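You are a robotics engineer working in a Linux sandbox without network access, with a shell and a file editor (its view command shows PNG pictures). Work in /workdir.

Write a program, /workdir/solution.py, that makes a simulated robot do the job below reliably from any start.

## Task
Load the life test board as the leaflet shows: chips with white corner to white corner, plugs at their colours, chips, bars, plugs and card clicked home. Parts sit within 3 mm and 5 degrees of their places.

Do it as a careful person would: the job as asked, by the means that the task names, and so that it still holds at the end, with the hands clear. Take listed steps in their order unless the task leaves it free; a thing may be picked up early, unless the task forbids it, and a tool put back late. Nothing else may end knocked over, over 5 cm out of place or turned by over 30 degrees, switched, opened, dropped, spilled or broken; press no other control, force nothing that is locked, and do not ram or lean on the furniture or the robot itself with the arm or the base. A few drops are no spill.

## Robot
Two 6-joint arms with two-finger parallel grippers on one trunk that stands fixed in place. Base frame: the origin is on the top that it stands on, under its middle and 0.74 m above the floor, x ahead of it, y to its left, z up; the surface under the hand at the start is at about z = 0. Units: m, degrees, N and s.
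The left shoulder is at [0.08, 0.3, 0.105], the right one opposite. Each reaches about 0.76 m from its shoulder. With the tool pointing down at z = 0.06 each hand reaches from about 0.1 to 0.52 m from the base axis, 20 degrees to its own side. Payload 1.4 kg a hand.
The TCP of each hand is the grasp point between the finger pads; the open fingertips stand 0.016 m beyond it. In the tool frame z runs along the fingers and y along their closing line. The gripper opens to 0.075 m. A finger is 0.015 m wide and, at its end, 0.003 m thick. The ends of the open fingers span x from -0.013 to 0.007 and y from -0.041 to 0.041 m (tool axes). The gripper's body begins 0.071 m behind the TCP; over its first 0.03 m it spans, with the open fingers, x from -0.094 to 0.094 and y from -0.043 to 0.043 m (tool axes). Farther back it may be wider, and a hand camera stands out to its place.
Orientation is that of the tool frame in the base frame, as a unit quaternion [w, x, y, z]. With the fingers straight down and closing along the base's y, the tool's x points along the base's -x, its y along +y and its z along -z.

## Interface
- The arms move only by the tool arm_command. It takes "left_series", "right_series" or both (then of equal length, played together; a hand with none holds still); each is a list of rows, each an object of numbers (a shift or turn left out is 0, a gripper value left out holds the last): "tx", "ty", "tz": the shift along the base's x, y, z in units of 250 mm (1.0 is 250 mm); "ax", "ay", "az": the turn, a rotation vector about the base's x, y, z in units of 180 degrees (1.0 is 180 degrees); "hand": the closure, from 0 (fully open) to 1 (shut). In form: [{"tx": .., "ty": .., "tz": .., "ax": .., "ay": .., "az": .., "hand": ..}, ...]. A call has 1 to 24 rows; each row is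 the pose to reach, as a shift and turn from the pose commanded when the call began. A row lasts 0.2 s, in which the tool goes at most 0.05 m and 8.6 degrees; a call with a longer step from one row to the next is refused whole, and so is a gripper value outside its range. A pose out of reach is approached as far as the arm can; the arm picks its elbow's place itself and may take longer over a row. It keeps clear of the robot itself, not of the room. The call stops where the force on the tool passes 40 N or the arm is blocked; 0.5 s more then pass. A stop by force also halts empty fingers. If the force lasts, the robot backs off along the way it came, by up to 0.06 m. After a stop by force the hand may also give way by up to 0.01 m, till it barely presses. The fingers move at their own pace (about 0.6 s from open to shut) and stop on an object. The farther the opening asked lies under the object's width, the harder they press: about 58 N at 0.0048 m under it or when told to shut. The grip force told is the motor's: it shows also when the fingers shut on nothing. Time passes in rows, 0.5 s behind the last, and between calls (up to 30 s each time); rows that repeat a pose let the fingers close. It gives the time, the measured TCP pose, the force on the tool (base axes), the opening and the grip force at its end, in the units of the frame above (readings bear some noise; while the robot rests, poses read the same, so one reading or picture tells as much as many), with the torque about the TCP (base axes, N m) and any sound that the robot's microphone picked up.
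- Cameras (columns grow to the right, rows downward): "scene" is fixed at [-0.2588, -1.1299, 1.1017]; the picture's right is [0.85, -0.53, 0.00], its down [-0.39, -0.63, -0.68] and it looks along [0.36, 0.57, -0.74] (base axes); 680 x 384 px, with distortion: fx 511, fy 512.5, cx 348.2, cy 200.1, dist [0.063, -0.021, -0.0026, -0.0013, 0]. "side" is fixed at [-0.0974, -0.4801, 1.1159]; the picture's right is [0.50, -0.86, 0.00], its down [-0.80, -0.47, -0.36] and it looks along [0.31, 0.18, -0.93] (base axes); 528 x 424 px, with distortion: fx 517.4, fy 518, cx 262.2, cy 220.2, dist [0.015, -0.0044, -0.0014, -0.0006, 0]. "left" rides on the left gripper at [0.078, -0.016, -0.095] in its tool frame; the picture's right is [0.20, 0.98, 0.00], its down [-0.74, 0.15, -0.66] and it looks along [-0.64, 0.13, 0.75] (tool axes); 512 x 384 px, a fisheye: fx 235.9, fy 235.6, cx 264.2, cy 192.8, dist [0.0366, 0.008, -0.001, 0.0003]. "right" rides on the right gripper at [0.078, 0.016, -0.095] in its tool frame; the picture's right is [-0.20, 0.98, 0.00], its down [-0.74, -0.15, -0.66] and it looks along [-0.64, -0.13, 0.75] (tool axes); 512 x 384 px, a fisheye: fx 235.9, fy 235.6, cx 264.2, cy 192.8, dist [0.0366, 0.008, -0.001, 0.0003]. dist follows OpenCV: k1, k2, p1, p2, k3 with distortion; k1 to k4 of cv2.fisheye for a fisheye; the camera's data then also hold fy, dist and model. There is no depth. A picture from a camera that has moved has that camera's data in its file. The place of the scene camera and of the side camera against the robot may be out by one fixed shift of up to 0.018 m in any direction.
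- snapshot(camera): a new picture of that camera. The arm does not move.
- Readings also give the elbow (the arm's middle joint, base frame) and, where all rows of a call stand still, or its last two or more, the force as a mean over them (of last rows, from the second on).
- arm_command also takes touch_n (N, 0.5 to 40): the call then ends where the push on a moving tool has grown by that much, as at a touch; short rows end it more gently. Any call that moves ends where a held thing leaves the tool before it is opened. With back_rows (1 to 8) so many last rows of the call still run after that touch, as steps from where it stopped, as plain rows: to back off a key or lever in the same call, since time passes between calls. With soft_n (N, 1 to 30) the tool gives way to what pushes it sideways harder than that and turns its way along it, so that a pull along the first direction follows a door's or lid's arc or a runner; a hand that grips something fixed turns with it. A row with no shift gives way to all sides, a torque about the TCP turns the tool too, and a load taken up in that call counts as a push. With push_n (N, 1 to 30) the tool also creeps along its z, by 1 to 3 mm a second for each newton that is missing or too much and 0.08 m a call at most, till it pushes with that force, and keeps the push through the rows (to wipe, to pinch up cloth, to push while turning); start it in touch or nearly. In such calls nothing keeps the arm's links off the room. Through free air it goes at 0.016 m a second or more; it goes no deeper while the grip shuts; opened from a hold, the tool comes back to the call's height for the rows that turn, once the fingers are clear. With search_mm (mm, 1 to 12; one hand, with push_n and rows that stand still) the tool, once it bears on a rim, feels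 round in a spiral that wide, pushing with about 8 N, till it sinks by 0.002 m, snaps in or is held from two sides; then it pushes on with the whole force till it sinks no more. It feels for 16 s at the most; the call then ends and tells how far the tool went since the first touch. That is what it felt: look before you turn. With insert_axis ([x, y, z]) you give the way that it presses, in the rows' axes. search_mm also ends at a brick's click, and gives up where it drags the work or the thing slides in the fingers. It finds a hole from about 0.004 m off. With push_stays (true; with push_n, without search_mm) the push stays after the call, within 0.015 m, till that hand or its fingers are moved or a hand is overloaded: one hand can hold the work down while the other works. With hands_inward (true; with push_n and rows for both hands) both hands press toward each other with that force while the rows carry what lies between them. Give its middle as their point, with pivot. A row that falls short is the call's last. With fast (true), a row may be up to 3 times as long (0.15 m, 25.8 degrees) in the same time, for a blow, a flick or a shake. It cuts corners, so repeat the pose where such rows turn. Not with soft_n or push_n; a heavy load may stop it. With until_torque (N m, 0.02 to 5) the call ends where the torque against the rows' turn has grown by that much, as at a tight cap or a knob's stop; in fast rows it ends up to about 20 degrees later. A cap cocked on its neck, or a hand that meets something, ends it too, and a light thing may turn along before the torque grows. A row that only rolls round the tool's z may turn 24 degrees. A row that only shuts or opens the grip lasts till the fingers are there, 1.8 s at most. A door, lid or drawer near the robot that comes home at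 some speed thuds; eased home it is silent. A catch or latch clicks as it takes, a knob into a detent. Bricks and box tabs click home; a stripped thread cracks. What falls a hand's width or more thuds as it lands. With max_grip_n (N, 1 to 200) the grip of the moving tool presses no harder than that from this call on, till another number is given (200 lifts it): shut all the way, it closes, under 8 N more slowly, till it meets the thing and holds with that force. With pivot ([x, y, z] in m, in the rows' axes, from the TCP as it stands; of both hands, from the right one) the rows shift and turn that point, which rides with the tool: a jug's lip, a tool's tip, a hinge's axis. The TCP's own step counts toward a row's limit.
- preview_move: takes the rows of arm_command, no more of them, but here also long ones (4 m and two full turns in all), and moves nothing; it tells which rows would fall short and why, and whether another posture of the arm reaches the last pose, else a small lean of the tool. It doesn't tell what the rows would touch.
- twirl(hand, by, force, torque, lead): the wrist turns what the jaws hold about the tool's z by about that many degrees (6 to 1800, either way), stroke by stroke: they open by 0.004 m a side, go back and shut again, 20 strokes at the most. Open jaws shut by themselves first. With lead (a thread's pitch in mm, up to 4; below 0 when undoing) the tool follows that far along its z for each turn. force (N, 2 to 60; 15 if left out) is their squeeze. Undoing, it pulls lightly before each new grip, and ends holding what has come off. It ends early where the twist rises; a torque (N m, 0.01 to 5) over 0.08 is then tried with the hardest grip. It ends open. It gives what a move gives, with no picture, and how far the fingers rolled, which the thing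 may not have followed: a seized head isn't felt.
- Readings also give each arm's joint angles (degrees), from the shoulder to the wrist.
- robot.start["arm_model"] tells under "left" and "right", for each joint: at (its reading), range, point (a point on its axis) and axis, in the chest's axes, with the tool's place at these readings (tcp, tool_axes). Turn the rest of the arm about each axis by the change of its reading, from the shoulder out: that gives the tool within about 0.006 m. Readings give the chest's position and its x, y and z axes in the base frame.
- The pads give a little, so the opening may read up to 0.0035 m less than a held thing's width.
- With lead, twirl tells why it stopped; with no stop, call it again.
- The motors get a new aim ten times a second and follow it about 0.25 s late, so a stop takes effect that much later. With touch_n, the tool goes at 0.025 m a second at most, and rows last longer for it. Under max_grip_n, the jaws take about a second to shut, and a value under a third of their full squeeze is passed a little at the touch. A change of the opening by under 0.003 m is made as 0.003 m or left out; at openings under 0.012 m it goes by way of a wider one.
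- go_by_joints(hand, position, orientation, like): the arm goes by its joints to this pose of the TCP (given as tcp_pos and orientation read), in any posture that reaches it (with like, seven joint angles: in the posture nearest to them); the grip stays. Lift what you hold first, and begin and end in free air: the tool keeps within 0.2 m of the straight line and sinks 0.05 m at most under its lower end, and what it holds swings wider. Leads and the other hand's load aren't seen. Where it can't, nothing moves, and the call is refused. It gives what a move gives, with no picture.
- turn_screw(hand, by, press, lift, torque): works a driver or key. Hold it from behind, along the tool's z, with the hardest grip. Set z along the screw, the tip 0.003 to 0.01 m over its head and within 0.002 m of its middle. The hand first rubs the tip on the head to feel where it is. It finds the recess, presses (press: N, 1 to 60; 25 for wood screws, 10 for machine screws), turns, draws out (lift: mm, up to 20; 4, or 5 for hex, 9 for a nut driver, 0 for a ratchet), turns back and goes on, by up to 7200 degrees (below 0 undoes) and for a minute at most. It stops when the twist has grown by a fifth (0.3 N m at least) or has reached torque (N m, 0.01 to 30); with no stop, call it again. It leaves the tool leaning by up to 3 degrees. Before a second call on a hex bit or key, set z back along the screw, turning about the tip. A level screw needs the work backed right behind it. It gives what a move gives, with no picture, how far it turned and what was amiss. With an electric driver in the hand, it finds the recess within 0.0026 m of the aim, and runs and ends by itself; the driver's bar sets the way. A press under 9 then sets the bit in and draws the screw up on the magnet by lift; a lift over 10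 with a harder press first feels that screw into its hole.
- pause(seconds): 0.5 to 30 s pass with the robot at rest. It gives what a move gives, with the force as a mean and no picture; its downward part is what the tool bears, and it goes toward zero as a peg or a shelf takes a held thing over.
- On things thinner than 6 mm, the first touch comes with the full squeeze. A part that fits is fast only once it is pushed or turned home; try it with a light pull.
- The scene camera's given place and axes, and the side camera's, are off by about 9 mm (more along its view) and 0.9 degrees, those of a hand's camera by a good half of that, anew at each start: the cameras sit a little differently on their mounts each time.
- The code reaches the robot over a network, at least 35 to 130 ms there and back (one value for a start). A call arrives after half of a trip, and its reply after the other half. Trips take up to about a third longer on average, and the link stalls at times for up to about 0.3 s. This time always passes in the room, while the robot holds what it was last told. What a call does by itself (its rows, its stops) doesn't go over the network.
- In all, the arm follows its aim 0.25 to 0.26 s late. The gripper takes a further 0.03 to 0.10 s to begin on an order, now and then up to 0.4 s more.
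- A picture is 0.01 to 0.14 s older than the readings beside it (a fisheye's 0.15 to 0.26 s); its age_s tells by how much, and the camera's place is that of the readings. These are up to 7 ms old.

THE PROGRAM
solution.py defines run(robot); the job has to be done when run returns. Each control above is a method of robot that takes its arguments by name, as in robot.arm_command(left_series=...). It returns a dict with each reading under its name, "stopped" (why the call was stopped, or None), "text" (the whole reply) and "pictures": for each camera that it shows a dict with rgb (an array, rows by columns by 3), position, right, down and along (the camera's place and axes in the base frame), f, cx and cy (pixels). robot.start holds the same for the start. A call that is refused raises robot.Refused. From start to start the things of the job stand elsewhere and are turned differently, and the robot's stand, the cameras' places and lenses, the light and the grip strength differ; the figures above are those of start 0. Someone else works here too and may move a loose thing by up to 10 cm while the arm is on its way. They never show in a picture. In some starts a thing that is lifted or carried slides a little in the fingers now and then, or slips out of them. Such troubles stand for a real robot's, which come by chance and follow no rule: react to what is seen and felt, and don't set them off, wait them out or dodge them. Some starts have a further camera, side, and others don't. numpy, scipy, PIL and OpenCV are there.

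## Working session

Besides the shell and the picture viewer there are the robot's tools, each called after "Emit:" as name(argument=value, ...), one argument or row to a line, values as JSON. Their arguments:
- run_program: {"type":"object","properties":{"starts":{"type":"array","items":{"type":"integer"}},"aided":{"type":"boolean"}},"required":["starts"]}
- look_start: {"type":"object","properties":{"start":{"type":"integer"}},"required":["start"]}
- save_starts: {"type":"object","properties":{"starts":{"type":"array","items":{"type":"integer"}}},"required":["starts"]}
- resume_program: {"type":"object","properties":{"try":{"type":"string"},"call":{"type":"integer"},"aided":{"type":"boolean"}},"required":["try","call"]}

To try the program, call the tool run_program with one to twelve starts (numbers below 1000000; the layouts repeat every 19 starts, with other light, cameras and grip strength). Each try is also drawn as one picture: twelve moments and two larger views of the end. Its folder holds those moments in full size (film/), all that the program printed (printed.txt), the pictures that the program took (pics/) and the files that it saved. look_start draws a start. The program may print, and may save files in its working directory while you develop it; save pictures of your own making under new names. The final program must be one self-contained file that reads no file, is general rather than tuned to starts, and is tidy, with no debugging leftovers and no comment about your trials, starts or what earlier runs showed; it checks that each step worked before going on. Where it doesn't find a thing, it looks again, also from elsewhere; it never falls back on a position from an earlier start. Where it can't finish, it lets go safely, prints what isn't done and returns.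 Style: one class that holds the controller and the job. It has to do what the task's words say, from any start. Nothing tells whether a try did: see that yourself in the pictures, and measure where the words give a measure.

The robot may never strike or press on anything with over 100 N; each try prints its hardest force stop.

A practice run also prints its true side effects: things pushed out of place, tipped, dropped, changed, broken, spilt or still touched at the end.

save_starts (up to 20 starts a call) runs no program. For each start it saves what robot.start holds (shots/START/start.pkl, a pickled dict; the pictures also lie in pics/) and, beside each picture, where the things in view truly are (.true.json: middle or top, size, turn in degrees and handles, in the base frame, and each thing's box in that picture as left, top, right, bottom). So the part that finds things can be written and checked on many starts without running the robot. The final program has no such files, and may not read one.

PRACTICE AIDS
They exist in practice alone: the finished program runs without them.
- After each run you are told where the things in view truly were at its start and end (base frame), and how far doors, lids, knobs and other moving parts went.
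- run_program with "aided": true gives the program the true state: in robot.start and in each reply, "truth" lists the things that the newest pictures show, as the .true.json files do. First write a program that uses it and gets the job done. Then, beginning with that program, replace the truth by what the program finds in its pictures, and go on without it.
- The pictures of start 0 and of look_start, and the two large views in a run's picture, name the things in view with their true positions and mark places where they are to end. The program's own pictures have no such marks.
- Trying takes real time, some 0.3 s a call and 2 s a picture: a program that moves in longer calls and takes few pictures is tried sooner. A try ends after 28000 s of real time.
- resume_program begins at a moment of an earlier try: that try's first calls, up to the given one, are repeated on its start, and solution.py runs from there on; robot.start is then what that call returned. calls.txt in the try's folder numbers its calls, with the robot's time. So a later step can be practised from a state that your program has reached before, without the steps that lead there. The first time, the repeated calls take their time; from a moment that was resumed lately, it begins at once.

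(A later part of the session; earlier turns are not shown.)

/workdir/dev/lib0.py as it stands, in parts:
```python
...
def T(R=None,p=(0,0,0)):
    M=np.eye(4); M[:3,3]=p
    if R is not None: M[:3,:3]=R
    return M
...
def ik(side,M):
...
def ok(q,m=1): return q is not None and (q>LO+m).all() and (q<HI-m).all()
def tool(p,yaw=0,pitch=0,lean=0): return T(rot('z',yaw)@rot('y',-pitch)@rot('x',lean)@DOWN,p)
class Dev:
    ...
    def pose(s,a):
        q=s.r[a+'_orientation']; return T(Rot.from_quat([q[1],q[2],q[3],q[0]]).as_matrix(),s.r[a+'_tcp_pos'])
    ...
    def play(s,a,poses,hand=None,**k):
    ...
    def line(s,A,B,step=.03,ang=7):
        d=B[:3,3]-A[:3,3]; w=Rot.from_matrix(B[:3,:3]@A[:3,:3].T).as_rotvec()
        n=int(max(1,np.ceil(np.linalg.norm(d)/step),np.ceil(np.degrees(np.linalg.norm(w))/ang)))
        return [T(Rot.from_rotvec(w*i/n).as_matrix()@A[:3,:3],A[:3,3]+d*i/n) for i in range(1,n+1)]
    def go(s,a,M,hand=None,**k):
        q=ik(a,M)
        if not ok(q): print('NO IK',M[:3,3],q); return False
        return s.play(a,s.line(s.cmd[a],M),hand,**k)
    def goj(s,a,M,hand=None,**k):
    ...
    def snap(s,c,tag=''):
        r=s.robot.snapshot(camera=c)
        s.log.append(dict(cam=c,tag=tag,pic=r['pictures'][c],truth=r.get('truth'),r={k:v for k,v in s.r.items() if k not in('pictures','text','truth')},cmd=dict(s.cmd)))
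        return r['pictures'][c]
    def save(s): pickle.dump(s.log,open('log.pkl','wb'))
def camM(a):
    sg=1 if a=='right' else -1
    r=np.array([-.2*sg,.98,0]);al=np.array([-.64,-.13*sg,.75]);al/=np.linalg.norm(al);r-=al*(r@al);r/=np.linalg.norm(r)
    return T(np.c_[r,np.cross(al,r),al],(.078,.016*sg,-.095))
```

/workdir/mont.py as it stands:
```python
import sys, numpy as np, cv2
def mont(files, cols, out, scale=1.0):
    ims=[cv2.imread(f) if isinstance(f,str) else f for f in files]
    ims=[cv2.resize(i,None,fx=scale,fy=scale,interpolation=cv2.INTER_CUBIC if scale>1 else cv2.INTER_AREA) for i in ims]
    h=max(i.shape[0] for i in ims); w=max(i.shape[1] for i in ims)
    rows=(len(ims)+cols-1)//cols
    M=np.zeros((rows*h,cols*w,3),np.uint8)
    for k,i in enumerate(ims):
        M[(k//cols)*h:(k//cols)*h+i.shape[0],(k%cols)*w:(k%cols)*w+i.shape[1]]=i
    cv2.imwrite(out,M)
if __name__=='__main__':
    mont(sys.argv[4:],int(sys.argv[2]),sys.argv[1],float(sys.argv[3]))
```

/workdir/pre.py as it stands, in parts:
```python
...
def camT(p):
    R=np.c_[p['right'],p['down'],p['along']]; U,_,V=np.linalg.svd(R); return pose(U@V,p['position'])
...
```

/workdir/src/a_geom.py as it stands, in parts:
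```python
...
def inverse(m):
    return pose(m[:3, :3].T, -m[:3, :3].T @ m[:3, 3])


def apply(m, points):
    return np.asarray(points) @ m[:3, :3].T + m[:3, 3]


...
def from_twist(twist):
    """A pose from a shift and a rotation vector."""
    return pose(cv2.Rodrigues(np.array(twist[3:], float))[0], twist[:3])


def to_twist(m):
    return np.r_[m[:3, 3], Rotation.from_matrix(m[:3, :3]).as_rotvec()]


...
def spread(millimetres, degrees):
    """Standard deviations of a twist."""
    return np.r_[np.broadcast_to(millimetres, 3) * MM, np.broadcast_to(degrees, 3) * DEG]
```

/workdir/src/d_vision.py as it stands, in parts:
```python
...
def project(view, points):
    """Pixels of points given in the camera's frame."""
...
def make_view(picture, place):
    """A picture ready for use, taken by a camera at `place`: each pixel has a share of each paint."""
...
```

View /workdir/tmp/b.png

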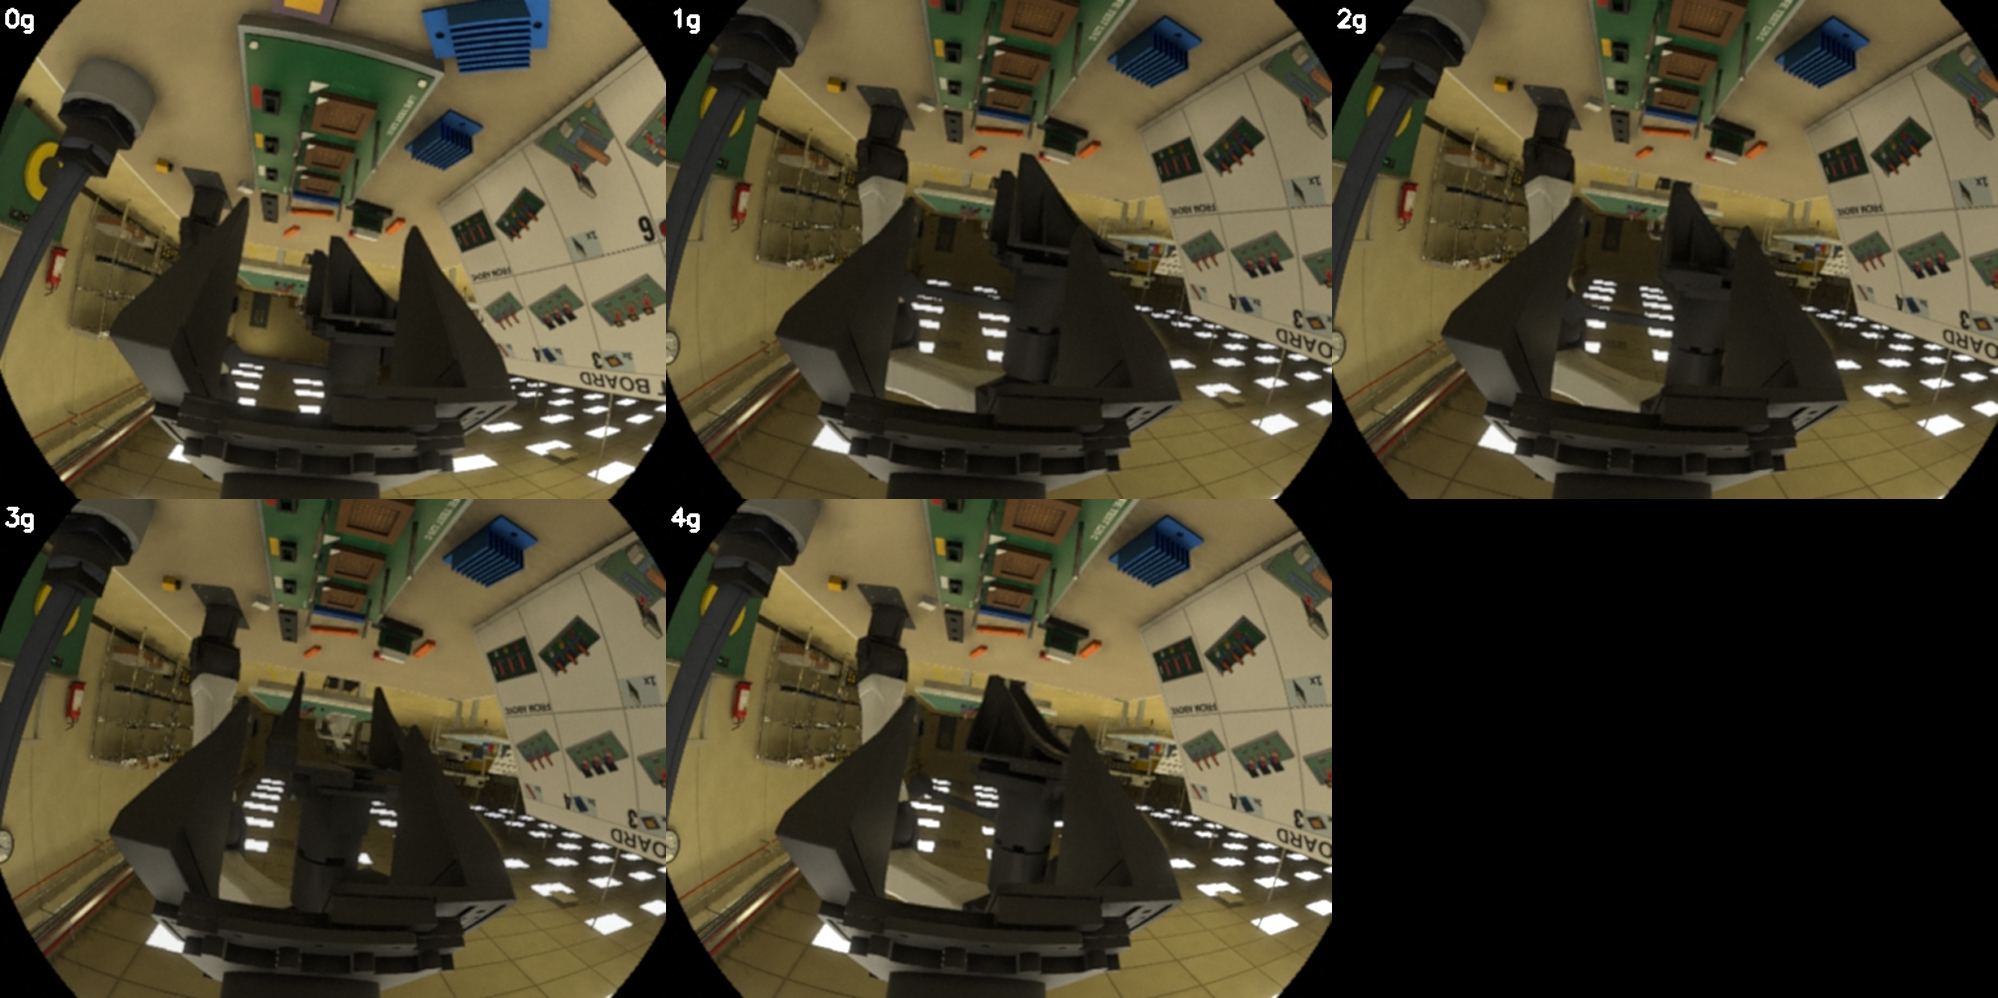

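View /workdir/tmp/a.png

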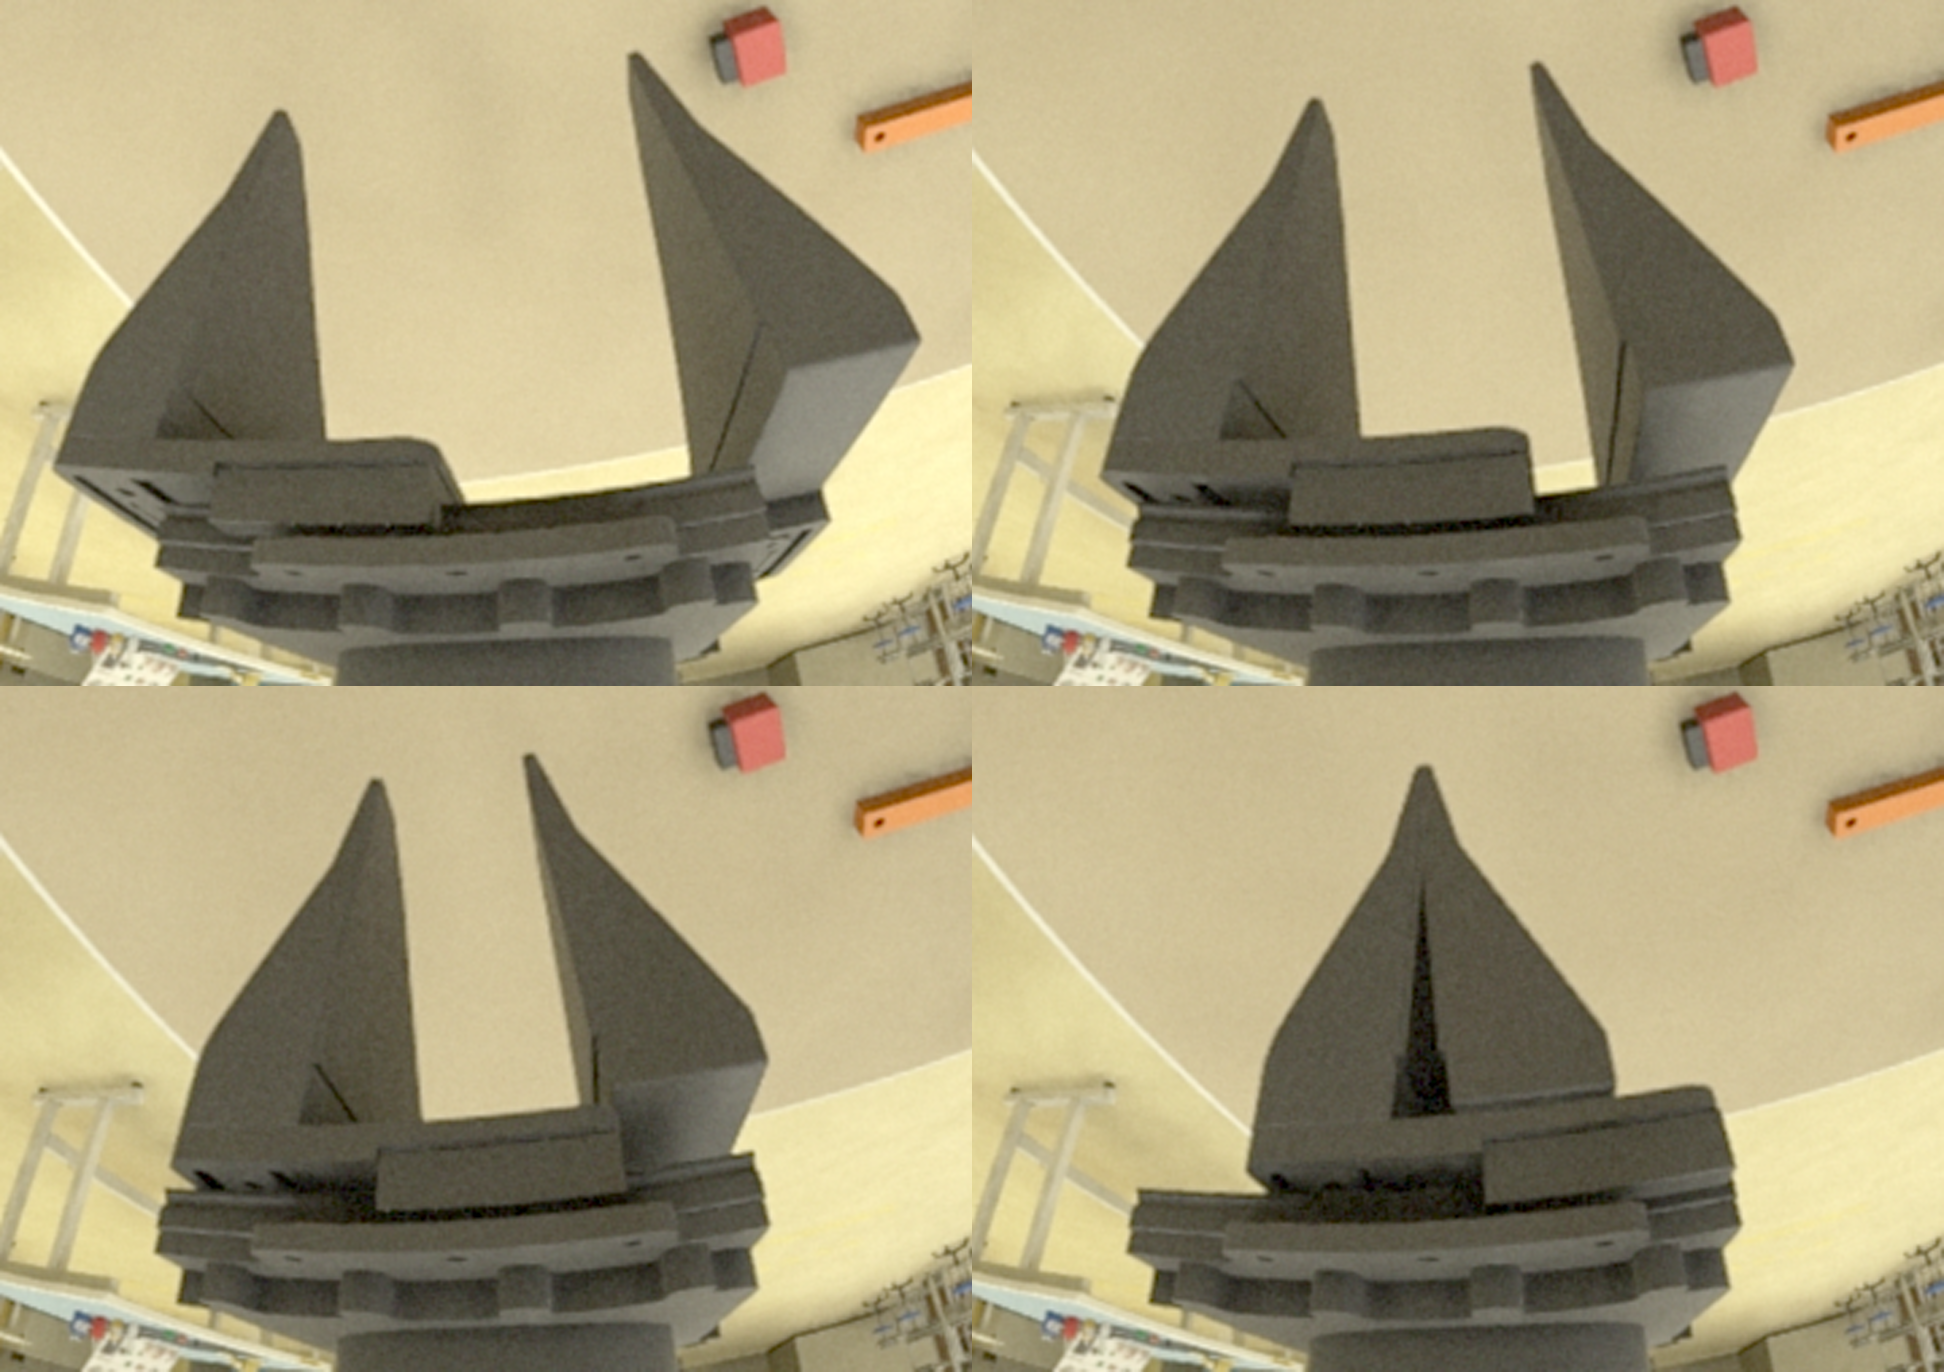

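```bash
cd /workdir && cat > dev/e5.py <<'E'
def run(robot):
    d=Dev(robot)
    R='right';L='left'
    q=lambda a: ik(a,d.pose(a))
    d.go(R,tool((.30,-.29,.14)));d.go(L,tool((.30,.29,.14)))
    def rows(a,poses):
        C=d.cmd[a]
        return [dict(zip(['tx','ty','tz','ax','ay','az'],map(float,np.r_[(M[:3,3]-C[:3,3])/.25,Rot.from_matrix(M[:3,:3]@C[:3,:3].T).as_rotvec()/np.pi]))) for M in poses]
    out=[]
    rs=np.arange(.22,.03,-.01)
    first=True
    for z in (.02,.045,.09,.14):
        for roll in (0,30,60,90,-90):
            for pitch in (-30,-15,0,15,35):
                P=[tool((.06+r,-.3,z),roll,pitch) for r in rs]
                try: r=robot.preview_move(right_series=rows(R,P))
                except Exception as e: print('ERR',e);continue
                if first: print({k:v for k,v in r.items() if k!='pictures'}); first=False
                out.append((z,roll,pitch,rs,r['text']))
    pickle.dump(out,open('prev.pkl','wb'))
    res=[]
    for hand in (1,):
      for pitch,lean in ((0,0),(20,0),(35,0),(45,0),(55,0),(65,0),(-20,0),(-35,0),(-45,0),(-55,0),(0,20),(0,40),(0,55),(0,-40)):
        rr={-55:.16,-45:.18,-35:.2,-20:.25}.get(pitch,.36 if pitch<40 else .46)
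        a=-68
        p=np.array([.06+rr*np.cos(np.radians(a)),-.3+rr*np.sin(np.radians(a)),.075])
        M=tool(p,a,pitch,lean);M2=M.copy();M2[2,3]=0.0
        if not(ok(ik(R,M)) and ok(ik(R,M2))): print('skip',pitch,lean,ik(R,M),ik(R,M2));continue
        d.goj(R,M,hand=hand)
        d.play(R,d.line(M,M2,.004),touch_n=4)
        P=d.pose(R)
        res.append((pitch,lean,P,d.r['right_wrist_force'],d.r['right_ft_torque']))
        print(pitch,lean,'z',P[2,3].round(4),'down in tool',(-P[2,:3]).round(3),d.r['right_wrist_force'],d.r['right_ft_torque'])
        d.snap(R,'touch');d.snap('scene','touch')
        d.go(R,M)
    pickle.dump(res,open('res.pkl','wb'))
    d.save()
E
cat dev/lib0.py dev/e5.py > solution.py
```

```text
(no output)
```

Emit:
run_program(
  starts=[12],
)

```text
start 12: the program ran to its end; ended at 82 s after 152 calls; force stops 0; side effects: none; picture: runs/007_start12/film.png
truly, at the start (base frame, m): heat sink middle [0.389, 0.351, 0.013], turned -115.0 degrees; heat sink middle [0.331, 0.156, 0.013], turned 128.0 degrees; heat sink middle [0.367, 0.014, 0.013], turned -8.0 degrees; ceramic chip middle [0.217, 0.297, 0.017], turned -94.0 degrees; clamp bar middle [0.264, -0.304, 0.006], turned -73.0 degrees; red load plug middle [0.373, -0.398, 0.007], turned -171.0 degrees; ceramic chip middle [0.212, 0.222, 0.017], turned -94.0 degrees; clamp bar middle [0.431, -0.294, 0.006], turned -176.0 degrees; yellow load plug middle [0.002, -0.191, 0.007], turned -109.0 degrees; ceramic chip middle [0.208, 0.148, 0.017], turned -94.0 degrees; clamp bar middle [0.231, -0.474, 0.006], turned 164.0 degrees; white load plug middle [0.137, -0.232, 0.007], turned 147.0 degrees; pattern card middle [0.357, -0.227, 0.032], turned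 -102.0 degrees; card block middle [0.358, -0.226, 0.007], turned -102.0 degrees; chip stand middle [0.212, 0.222, 0.006], turned -94.0 degrees; plug carrier middle [0.18, -0.335, 0.005], turned -90.0 degrees
truly, at the end (base frame, m): heat sink middle [0.389, 0.351, 0.013], turned -115.0 degrees; heat sink middle [0.331, 0.156, 0.013], turned 128.0 degrees; heat sink middle [0.367, 0.014, 0.013], turned -8.0 degrees; ceramic chip middle [0.217, 0.297, 0.017], turned -94.0 degrees; clamp bar middle [0.264, -0.304, 0.006], turned -73.0 degrees; ceramic chip middle [0.212, 0.222, 0.017], turned -94.0 degrees; clamp bar middle [0.431, -0.294, 0.006], turned -176.0 degrees; yellow load plug middle [0.002, -0.191, 0.007], turned -109.0 degrees; ceramic chip middle [0.208, 0.148, 0.017], turned -94.0 degrees; clamp bar middle [0.231, -0.474, 0.006], turned 164.0 degrees; white load plug middle [0.137, -0.232, 0.007], turned 147.0 degrees; pattern card middle [0.357, -0.227, 0.032], turned -102.0 degrees; chip stand middle [0.212, 0.222, 0.006], turned -94.0 degrees; plug carrier middle [0.18, -0.335, 0.005], turned -90.0 degrees; board leaflet middle [0.539, 0.056, 0.133], turned -88.0 degrees; card block middle [0.358, -0.226, 0.007], turned -102.0 degrees
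ight hand): the force on the tool changed by as much as was asked; the commanded pose now lies on the row's line, as far along as the tool got
35 0 z 0.0204 down in tool [ 0.57  -0.001  0.822] [0.5, -0.5, 1.1] [0.03, 0.04, 0.0]
STOP stopped in row 17 (right hand): the force on the tool changed by as much as was asked; the commanded pose now lies on the row's line, as far along as the tool got
45 0 z 0.0211 down in tool [ 0.708 -0.006  0.707] [0.6, -0.4, 1.5] [0.04, 0.0, 0.01]
STOP stopped in row 17 (right hand): the force on the tool changed by as much as was asked; the commanded pose now lies on the row's line, as far along as the tool got
55 0 z 0.0223 down in tool [ 0.821 -0.003  0.571] [0.1, -0.9, 1.2] [0.26, 0.08, -0.05]
STOP stopped in row 10 (right hand): the force on the tool changed by as much as was asked; the commanded pose now lies on the row's line, as far along as the tool got
65 0 z 0.0476 down in tool [0.906 0.001 0.423] [0.3, -0.5, 1.0] [0.34, 0.07, -0.02]
STOP stopped in row 18 (right hand): the force on the tool changed by as much as was asked; the commanded pose now lies on the row's line, as far along as the tool got
-20 0 z 0.0183 down in tool [-0.347  0.01   0.938] [0.2, -1.2, 0.3] [0.01, 0.01, -0.01]
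skip -35 0 [-68.      26.959   98.6098  89.4312  90.      -0.    ] [-68.      34.8949 105.3349  74.7701  90.      -0.    ]
skip -45 0 [-68.      31.3568  99.9461  93.6971  90.      -0.    ] [-68.      40.579  104.5503  79.8706  90.      -0.    ]
skip -55 0 [-68.      35.6934 102.4984  96.8082  90.      -0.    ] [-68.      46.3599 104.7112  83.9289  90.      -0.    ]
STOP stopped in row 19 (right hand): the force on the tool changed by as much as was asked; the commanded pose now lies on the row's line, as far along as the tool got
0 20 z 0.016 down in tool [-0.001 -0.337  0.942] [0.3, -0.3, 0.1] [0.04, 0.04, 0.04]
STOP stopped in row 19 (right hand): the force on the tool changed by as much as was asked; the commanded pose now lies on the row's line, as far along as the tool got
0 40 z 0.0121 down in tool [ 0.    -0.643  0.766] [-0.4, -0.8, 1.2] [0.01, 0.01, 0.02]
skip 0 55 [-86.6336  46.0174  69.3213  89.1893  39.0849 -30.4502] [-86.6336  51.9129  76.4829  76.1321  39.0849 -30.4502]
STOP stopped in row 18 (right hand): the force on the tool changed by as much as was asked; the commanded pose now lies on the row's line, as far along as the tool got
0 -40 z 0.0191 down in tool [-0.002  0.625  0.781] [-0.6, 1.1, 0.7] [-0.03, -0.03, 0.03]
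```

```bash
cd /workdir && grep -v STOP runs/007_start12/printed.txt | cut -c1-900 | head -12; python - <<'E'
import pickle,re
O=pickle.load(open('runs/007_start12/prev.pkl','rb'))
seen=set()
for z,roll,pitch,rs,t in O:
    k=re.sub(r'[\d.]+','#',t)[:120]
    if k not in seen and len(seen)<6: seen.add(k);print(z,roll,pitch,t[:900]);print()
E
```

```text
{'stopped': None, 'text': "right hand would fall short: row 13, 14, 15, 16, 17, 18, 19 (row 13: the arm would meet the robot's body; short by 0.004 m and 0.0 degrees; no clear posture reaches the last pose from here)", 'right hand would fall short': "row 13, 14, 15, 16, 17, 18, 19 (row 13: the arm would meet the robot's body; short by 0.004 m and 0.0 degrees; no clear posture reaches the last pose from here)"}
0 0 z 0.0175 down in tool [0.009 0.003 1.   ] [0.9, -2.3, 1.5] [0.06, 0.03, 0.02]
20 0 z 0.0194 down in tool [0.341 0.003 0.94 ] [-0.2, -0.5, 1.9] [0.02, 0.04, 0.02]
35 0 z 0.0204 down in tool [ 0.57  -0.001  0.822] [0.5, -0.5, 1.1] [0.03, 0.04, 0.0]
45 0 z 0.0211 down in tool [ 0.708 -0.006  0.707] [0.6, -0.4, 1.5] [0.04, 0.0, 0.01]
55 0 z 0.0223 down in tool [ 0.821 -0.003  0.571] [0.1, -0.9, 1.2] [0.26, 0.08, -0.05]
65 0 z 0.0476 down in tool [0.906 0.001 0.423] [0.3, -0.5, 1.0] [0.34, 0.07, -0.02]
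-20 0 z 0.0183 down in tool [-0.347  0.01   0.938] [0.2, -1.2, 0.3] [0.01, 0.01, -0.01]
skip -35 0 [-68.      26.959   98.6098  89.4312  90.      -0.    ] [-68.      34.8949 105.3349  74.7701  90.      -0.    ]
skip -45 0 [-68.      31.3568  99.9461  93.6971  90.      -0.    ] [-68.      40.579  104.5503  79.8706  90.      -0.    ]
skip -55 0 [-68.      35.6934 102.4984  96.8082  90.      -0.    ] [-68.      46.3599 104.7112  83.9289  90.      -0.    ]
0 20 z 0.016 down in tool [-0.001 -0.337  0.942] [0.3, -0.3, 0.1] [0.04, 0.04, 0.04]
0.02 0 -30 right hand would fall short: row 13, 14, 15, 16, 17, 18, 19 (row 13: the arm would meet the robot's body; short by 0.004 m and 0.0 degrees; no clear posture reaches the last pose from here)

0.02 0 -15 right hand would fall short: row 10, 11, 12, 13, 14, 15, 16, 17, 18, 19 (row 10: the arm would meet the robot's body; short by 0.004 m and 0.0 degrees; no clear posture reaches the last pose from here)

0.02 0 0 right hand would fall short: row 7, 8, 9, 10, 11, 12, 13, 14, 15, 16, 17, 18, 19 (row 7: the arm would meet the robot's body; short by 0.005 m and 0.0 degrees; no clear posture reaches the last pose from here)

0.02 0 15 right hand would fall short: row 4, 5, 6, 7, 8, 9, 10, 11, 12, 13, 14, 15, 16, 17, 18, 19 (row 4: the arm would meet the robot's body; short by 0.004 m and 0.0 degrees; no clear posture reaches the last pose from here)

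0.02 30 0 right hand would fall short: row 8, 9, 10, 11, 12, 13, 14, 15, 16, 17, 18, 19 (row 8: the arm would meet the robot's body; short by 0.006 m and 0.0 degrees; no clear posture reaches the last pose from here)

0.02 30 15 right hand would fall short: row 6, 7, 8, 9, 10, 11, 12, 13, 14, 15, 16, 17, 18, 19 (row 6: the arm would meet the robot's body; short by 0.005 m and 0.0 degrees; no clear posture reaches the last pose from here)
```

```bash
cd /workdir && python - <<'E'
exec(open('dev/lib0.py').read())
import re
O=pickle.load(open('runs/007_start12/prev.pkl','rb'))
for z,roll,pitch,rs,t in O:
    m=re.search(r'\(row (\d+): ([^;]*); short by ([\d.]+) m and ([\d.]+)',t)
    if pitch==-30: print('\nz',z,'roll',roll,end=' | ')
    if not m: print(pitch,'ok',end=' | ');continue
    k=int(m[1])-1
    r=rs[k]+float(m[3])
    q=ik('right',tool((.06+r,-.3,z),roll,pitch))
    print(pitch,'r=%.3f'%r,m[2].replace("the arm would meet the robot's body",'body')[:14],'' if ok(q) else 'X',end=' | ')
E
```

```text
z 0.02 roll 0 | -30 r=0.104 body  | -15 r=0.134 body  | 0 r=0.165 body  | 15 r=0.194 body  | 35 r=0.199 body  | 
z 0.02 roll 30 | -30 r=0.111 body  | -15 r=0.137 body  | 0 r=0.156 body  | 15 r=0.175 body  | 35 r=0.177 body  | 
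z 0.02 roll 60 | -30 r=0.106 body  | -15 r=0.099 body  | 0 r=0.117 body  | 15 r=0.128 body  | 35 r=0.128 body  | 
z 0.02 roll 90 | -30 r=0.114 body  | -15 r=0.121 body  | 0 r=0.127 body  | 15 r=0.131 body  | 35 r=0.131 joint 6 at its X | 
z 0.02 roll -90 | -30 r=0.116 body  | -15 r=0.126 body  | 0 r=0.130 body  | 15 r=0.131 body  | 35 r=0.131 joint 6 at its X | 
z 0.045 roll 0 | -30 r=0.095 body  | -15 r=0.122 body  | 0 r=0.156 body  | 15 r=0.189 body  | 35 r=0.212 body  | 
z 0.045 roll 30 | -30 r=0.099 body  | -15 r=0.127 body  | 0 r=0.150 body  | 15 r=0.168 body  | 35 r=0.177 body  | 
z 0.045 roll 60 | -30 r=0.097 body  | -15 r=0.108 body  | 0 r=0.124 body  | 15 r=0.135 body  | 35 r=0.143 body  | 
z 0.045 roll 90 | -30 r=0.122 body  | -15 r=0.127 body  | 0 r=0.131 body  | 15 r=0.132 body  | 35 r=0.131 joint 6 at its X | 
z 0.045 roll -90 | -30 r=0.124 body  | -15 r=0.130 body  | 0 r=0.132 body  | 15 r=0.132 body  | 35 r=0.131 joint 6 at its X | 
z 0.09 roll 0 | -30 r=0.231 joint 4 at its X | -15 r=0.096 body  | 0 r=0.116 body  | 15 r=0.162 body  | 35 r=0.212 body  | 
z 0.09 roll 30 | -30 r=0.087 body  | -15 r=0.095 body  | 0 r=0.105 body  | 15 r=0.140 body  | 35 r=0.175 body  | 
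z 0.09 roll 60 | -30 r=0.102 body  | -15 r=0.106 body  | 0 r=0.112 body  | 15 r=0.120 body  | 35 r=0.131 body  | 
z 0.09 roll 90 | -30 r=0.119 body  | -15 r=0.116 body  | 0 r=0.117 body  | 15 r=0.120 body  | 35 r=0.131 joint 4, 6 at  X | 
z 0.09 roll -90 | -30 r=0.116 body  | -15 r=0.116 body  | 0 r=0.119 body  | 15 r=0.120 body  | 35 r=0.131 joint 4, 6 at  X | 
z 0.14 roll 0 | -30 r=0.233 joint 4 at its X | -15 r=0.224 joint 4 at its X | 0 r=0.081 joint 4 at its X | 15 r=0.075 body  | 35 r=0.158 body  | 
z 0.14 roll 30 | -30 r=0.233 joint 4 at its X | -15 r=0.151 joint 4 at its X | 0 r=0.085 joint 4 at its X | 15 r=0.076 body  | 35 r=0.090 joint 4 at its X | 
z 0.14 roll 60 | -30 r=0.230 joint 4 at its X | -15 r=0.130 joint 4 at its X | 0 r=0.102 joint 4 at its X | 15 r=0.100 body  | 35 r=0.127 joint 4 at its X | 
z 0.14 roll 90 | -30 r=0.151 joint 4 at its X | -15 r=0.127 joint 4 at its X | 0 r=0.116 joint 4 at its X | 15 r=0.131 joint 4 at its X | 35 r=0.211 joint 4 at its X | 
z 0.14 roll -90 | -30 r=0.154 joint 4 at its X | -15 r=0.127 joint 4 at its X | 0 r=0.116 joint 4 at its X | 15 r=0.131 joint 4 at its X | 35 r=0.211 joint 4 at its X | 
```

```bash
cd /workdir && cat > tmp/t.py <<'E'
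exec(open("pre.py").read());exec(open('dev/lib0.py').read())
L=pickle.load(open('runs/005_start12/log.pkl','rb'))
F=[l for l in L if l['tag']=='f']
v=make_view(F[0]['pic'],camT(F[0]['pic']))
def tp(r,a):
    q=r[a+'_orientation']; return T(Rot.from_quat([q[1],q[2],q[3],q[0]]).as_matrix(),r[a+'_tcp_pos'])
M=inverse(tp(F[0]['r'],'right'))@v.place;print(M)
W=[74.9,45.1,30.1,0];off=[(0,0),(972,0),(0,686),(972,686)]
obs=dict(tip=[[(636,53),(1537,62),(530,755),(1427,766)],[(281,111),(1315,99),(376,779),(1421,766)]],
 kink=[[(698,126),(1587,138),(575,831),(1457,842)],[(229,195),(1269,182),(336,863),(1393,846)]],
 sh=[[(900,294),(1777,315),(753,1013),(1604,1031)],[(95,362),(1141,349),(214,1036),(1277,1031)]],
 base=[[(919,341),(1794,363),(767,1060),(1615,1085)],None],
 base2=[None,[(57,462),(1103,470),(173,1165),(1248,1170)]],
 inb=[[(785,373),(1648,390),(612,1078),None],None],
 rack=[None,[(437,445),(1527,435),(614,1108),(1714,1093)]],
 back=[None,[(301,148),(1333,135),(396,818),None]])
def res(x):
    Mi=inverse(M@from_twist(np.r_[0,0,0,x[-3:]*DEG]))
    r=[];k=0
    for n,o in obs.items():
        for s,pts in zip((1,-1),o):
            if pts is None: continue
            p=x[3*k:3*k+3];k+=1
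            for w,of,u in zip(W,off,pts):
                if u is None: continue
                r+=list(project(v,apply(Mi,(p+[0,s*w/2,0])*MM))-((np.array(u)-of+.5)/2.7-.5+(100,130)))
    return np.r_[r,x[-3:]/.5]
names=[(n,s) for n,o in obs.items() for s,p in zip((1,-1),o) if p]
x=least_squares(res,np.zeros(3*len(names)+3));print(np.std(x.fun),x.x[-3:])
for k,n in enumerate(names): print(n,x.x[3*k:3*k+3])
# given mounts and finger places in all starts
ims=[]
for s in range(19):
    S=pickle.load(open(f'shots/{s}/start.pkl','rb'))
    for a in('right','left'):
        p=S['pictures'][a];m=inverse(tp(S,a))@camT(p)
        if s<6: print(s,a,to_twist(inverse(camM(a))@m)/spread(1,1),p['f'],p['cx'],p['cy'],S[a+'_width'],p['rgb'].shape)
    if s<12: ims.append((255*(S['pictures']['right']['rgb'][120:384,100:460,::-1]/255.)**.7).astype(np.uint8))
mont(ims,4,'tmp/a.png',1.3)
E
python tmp/t.py
```

```text
[[-0.2024 -0.738  -0.6437  0.0767]
 [ 0.9793 -0.1514 -0.1344  0.0176]
 [ 0.0017 -0.6576  0.7534 -0.0945]
 [ 0.      0.      0.      1.    ]]
0.7852221535843374 [-0.1161 -0.4137 -0.3799]
('tip', 1) [ 6.3038  4.2485 15.4206]
('tip', -1) [ 6.1074  2.5266 15.9306]
('kink', 1) [  6.1149   9.4993 -10.1614]
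('kink', -1) [  7.4851  -1.9509 -10.8577]
('sh', 1) [  7.5403  26.9151 -52.0253]
('sh', -1) [  8.0101 -16.656  -46.8386]
('base', 1) [  6.3177  27.1084 -58.7318]
('base2', -1) [  5.5011 -19.152  -65.608 ]
('inb', 1) [  3.4978   8.6549 -56.829 ]
('rack', -1) [  4.3489  38.5609 -61.0928]
('back', -1) [-4.6021  3.5786 15.9561]
0 right [ 1.4552  0.6889  0.7777  0.0818 -0.0717  0.052 ] 235.9 264.2 192.8 0.075 (384, 512, 3)
0 left [-0.4412 -0.2907 -0.1759 -0.0183  0.1689 -0.2286] 235.9 264.2 192.8 0.075 (384, 512, 3)
1 right [ 1.5041  0.6     0.6112  0.0226 -0.1103  0.1547] 235.9 264.2 192.8 0.075 (384, 512, 3)
1 left [-0.4988 -0.041  -0.1011  0.043   0.0793 -0.1988] 235.9 264.2 192.8 0.075 (384, 512, 3)
2 right [ 1.5674  0.9542  0.7172  0.1521 -0.1655  0.0921] 235.9 264.2 192.8 0.075 (384, 512, 3)
2 left [-0.5714 -0.0498 -0.2579  0.093   0.0802 -0.1631] 235.9 264.2 192.8 0.075 (384, 512, 3)
3 right [ 1.7055  0.815   0.7231  0.0033 -0.1268  0.1053] 235.9 264.2 192.8 0.075 (384, 512, 3)
3 left [-0.7464 -0.3377 -0.0189 -0.0729  0.1162 -0.1883] 235.9 264.2 192.8 0.075 (384, 512, 3)
4 right [ 1.593   0.7401  0.7151  0.0337 -0.0805  0.166 ] 235.9 264.2 192.8 0.0749 (384, 512, 3)
4 left [-0.8651  0.2549  0.0655  0.0281  0.1695 -0.1371] 235.9 264.2 192.8 0.0749 (384, 512, 3)
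5 right [ 1.4538  0.719   0.5595  0.0411 -0.1034  0.0827] 235.9 264.2 192.8 0.0751 (384, 512, 3)
5 left [-0.6303 -0.1635 -0.0922 -0.0205  0.1227 -0.1576] 235.9 264.2 192.8 0.0751 (384, 512, 3)
```

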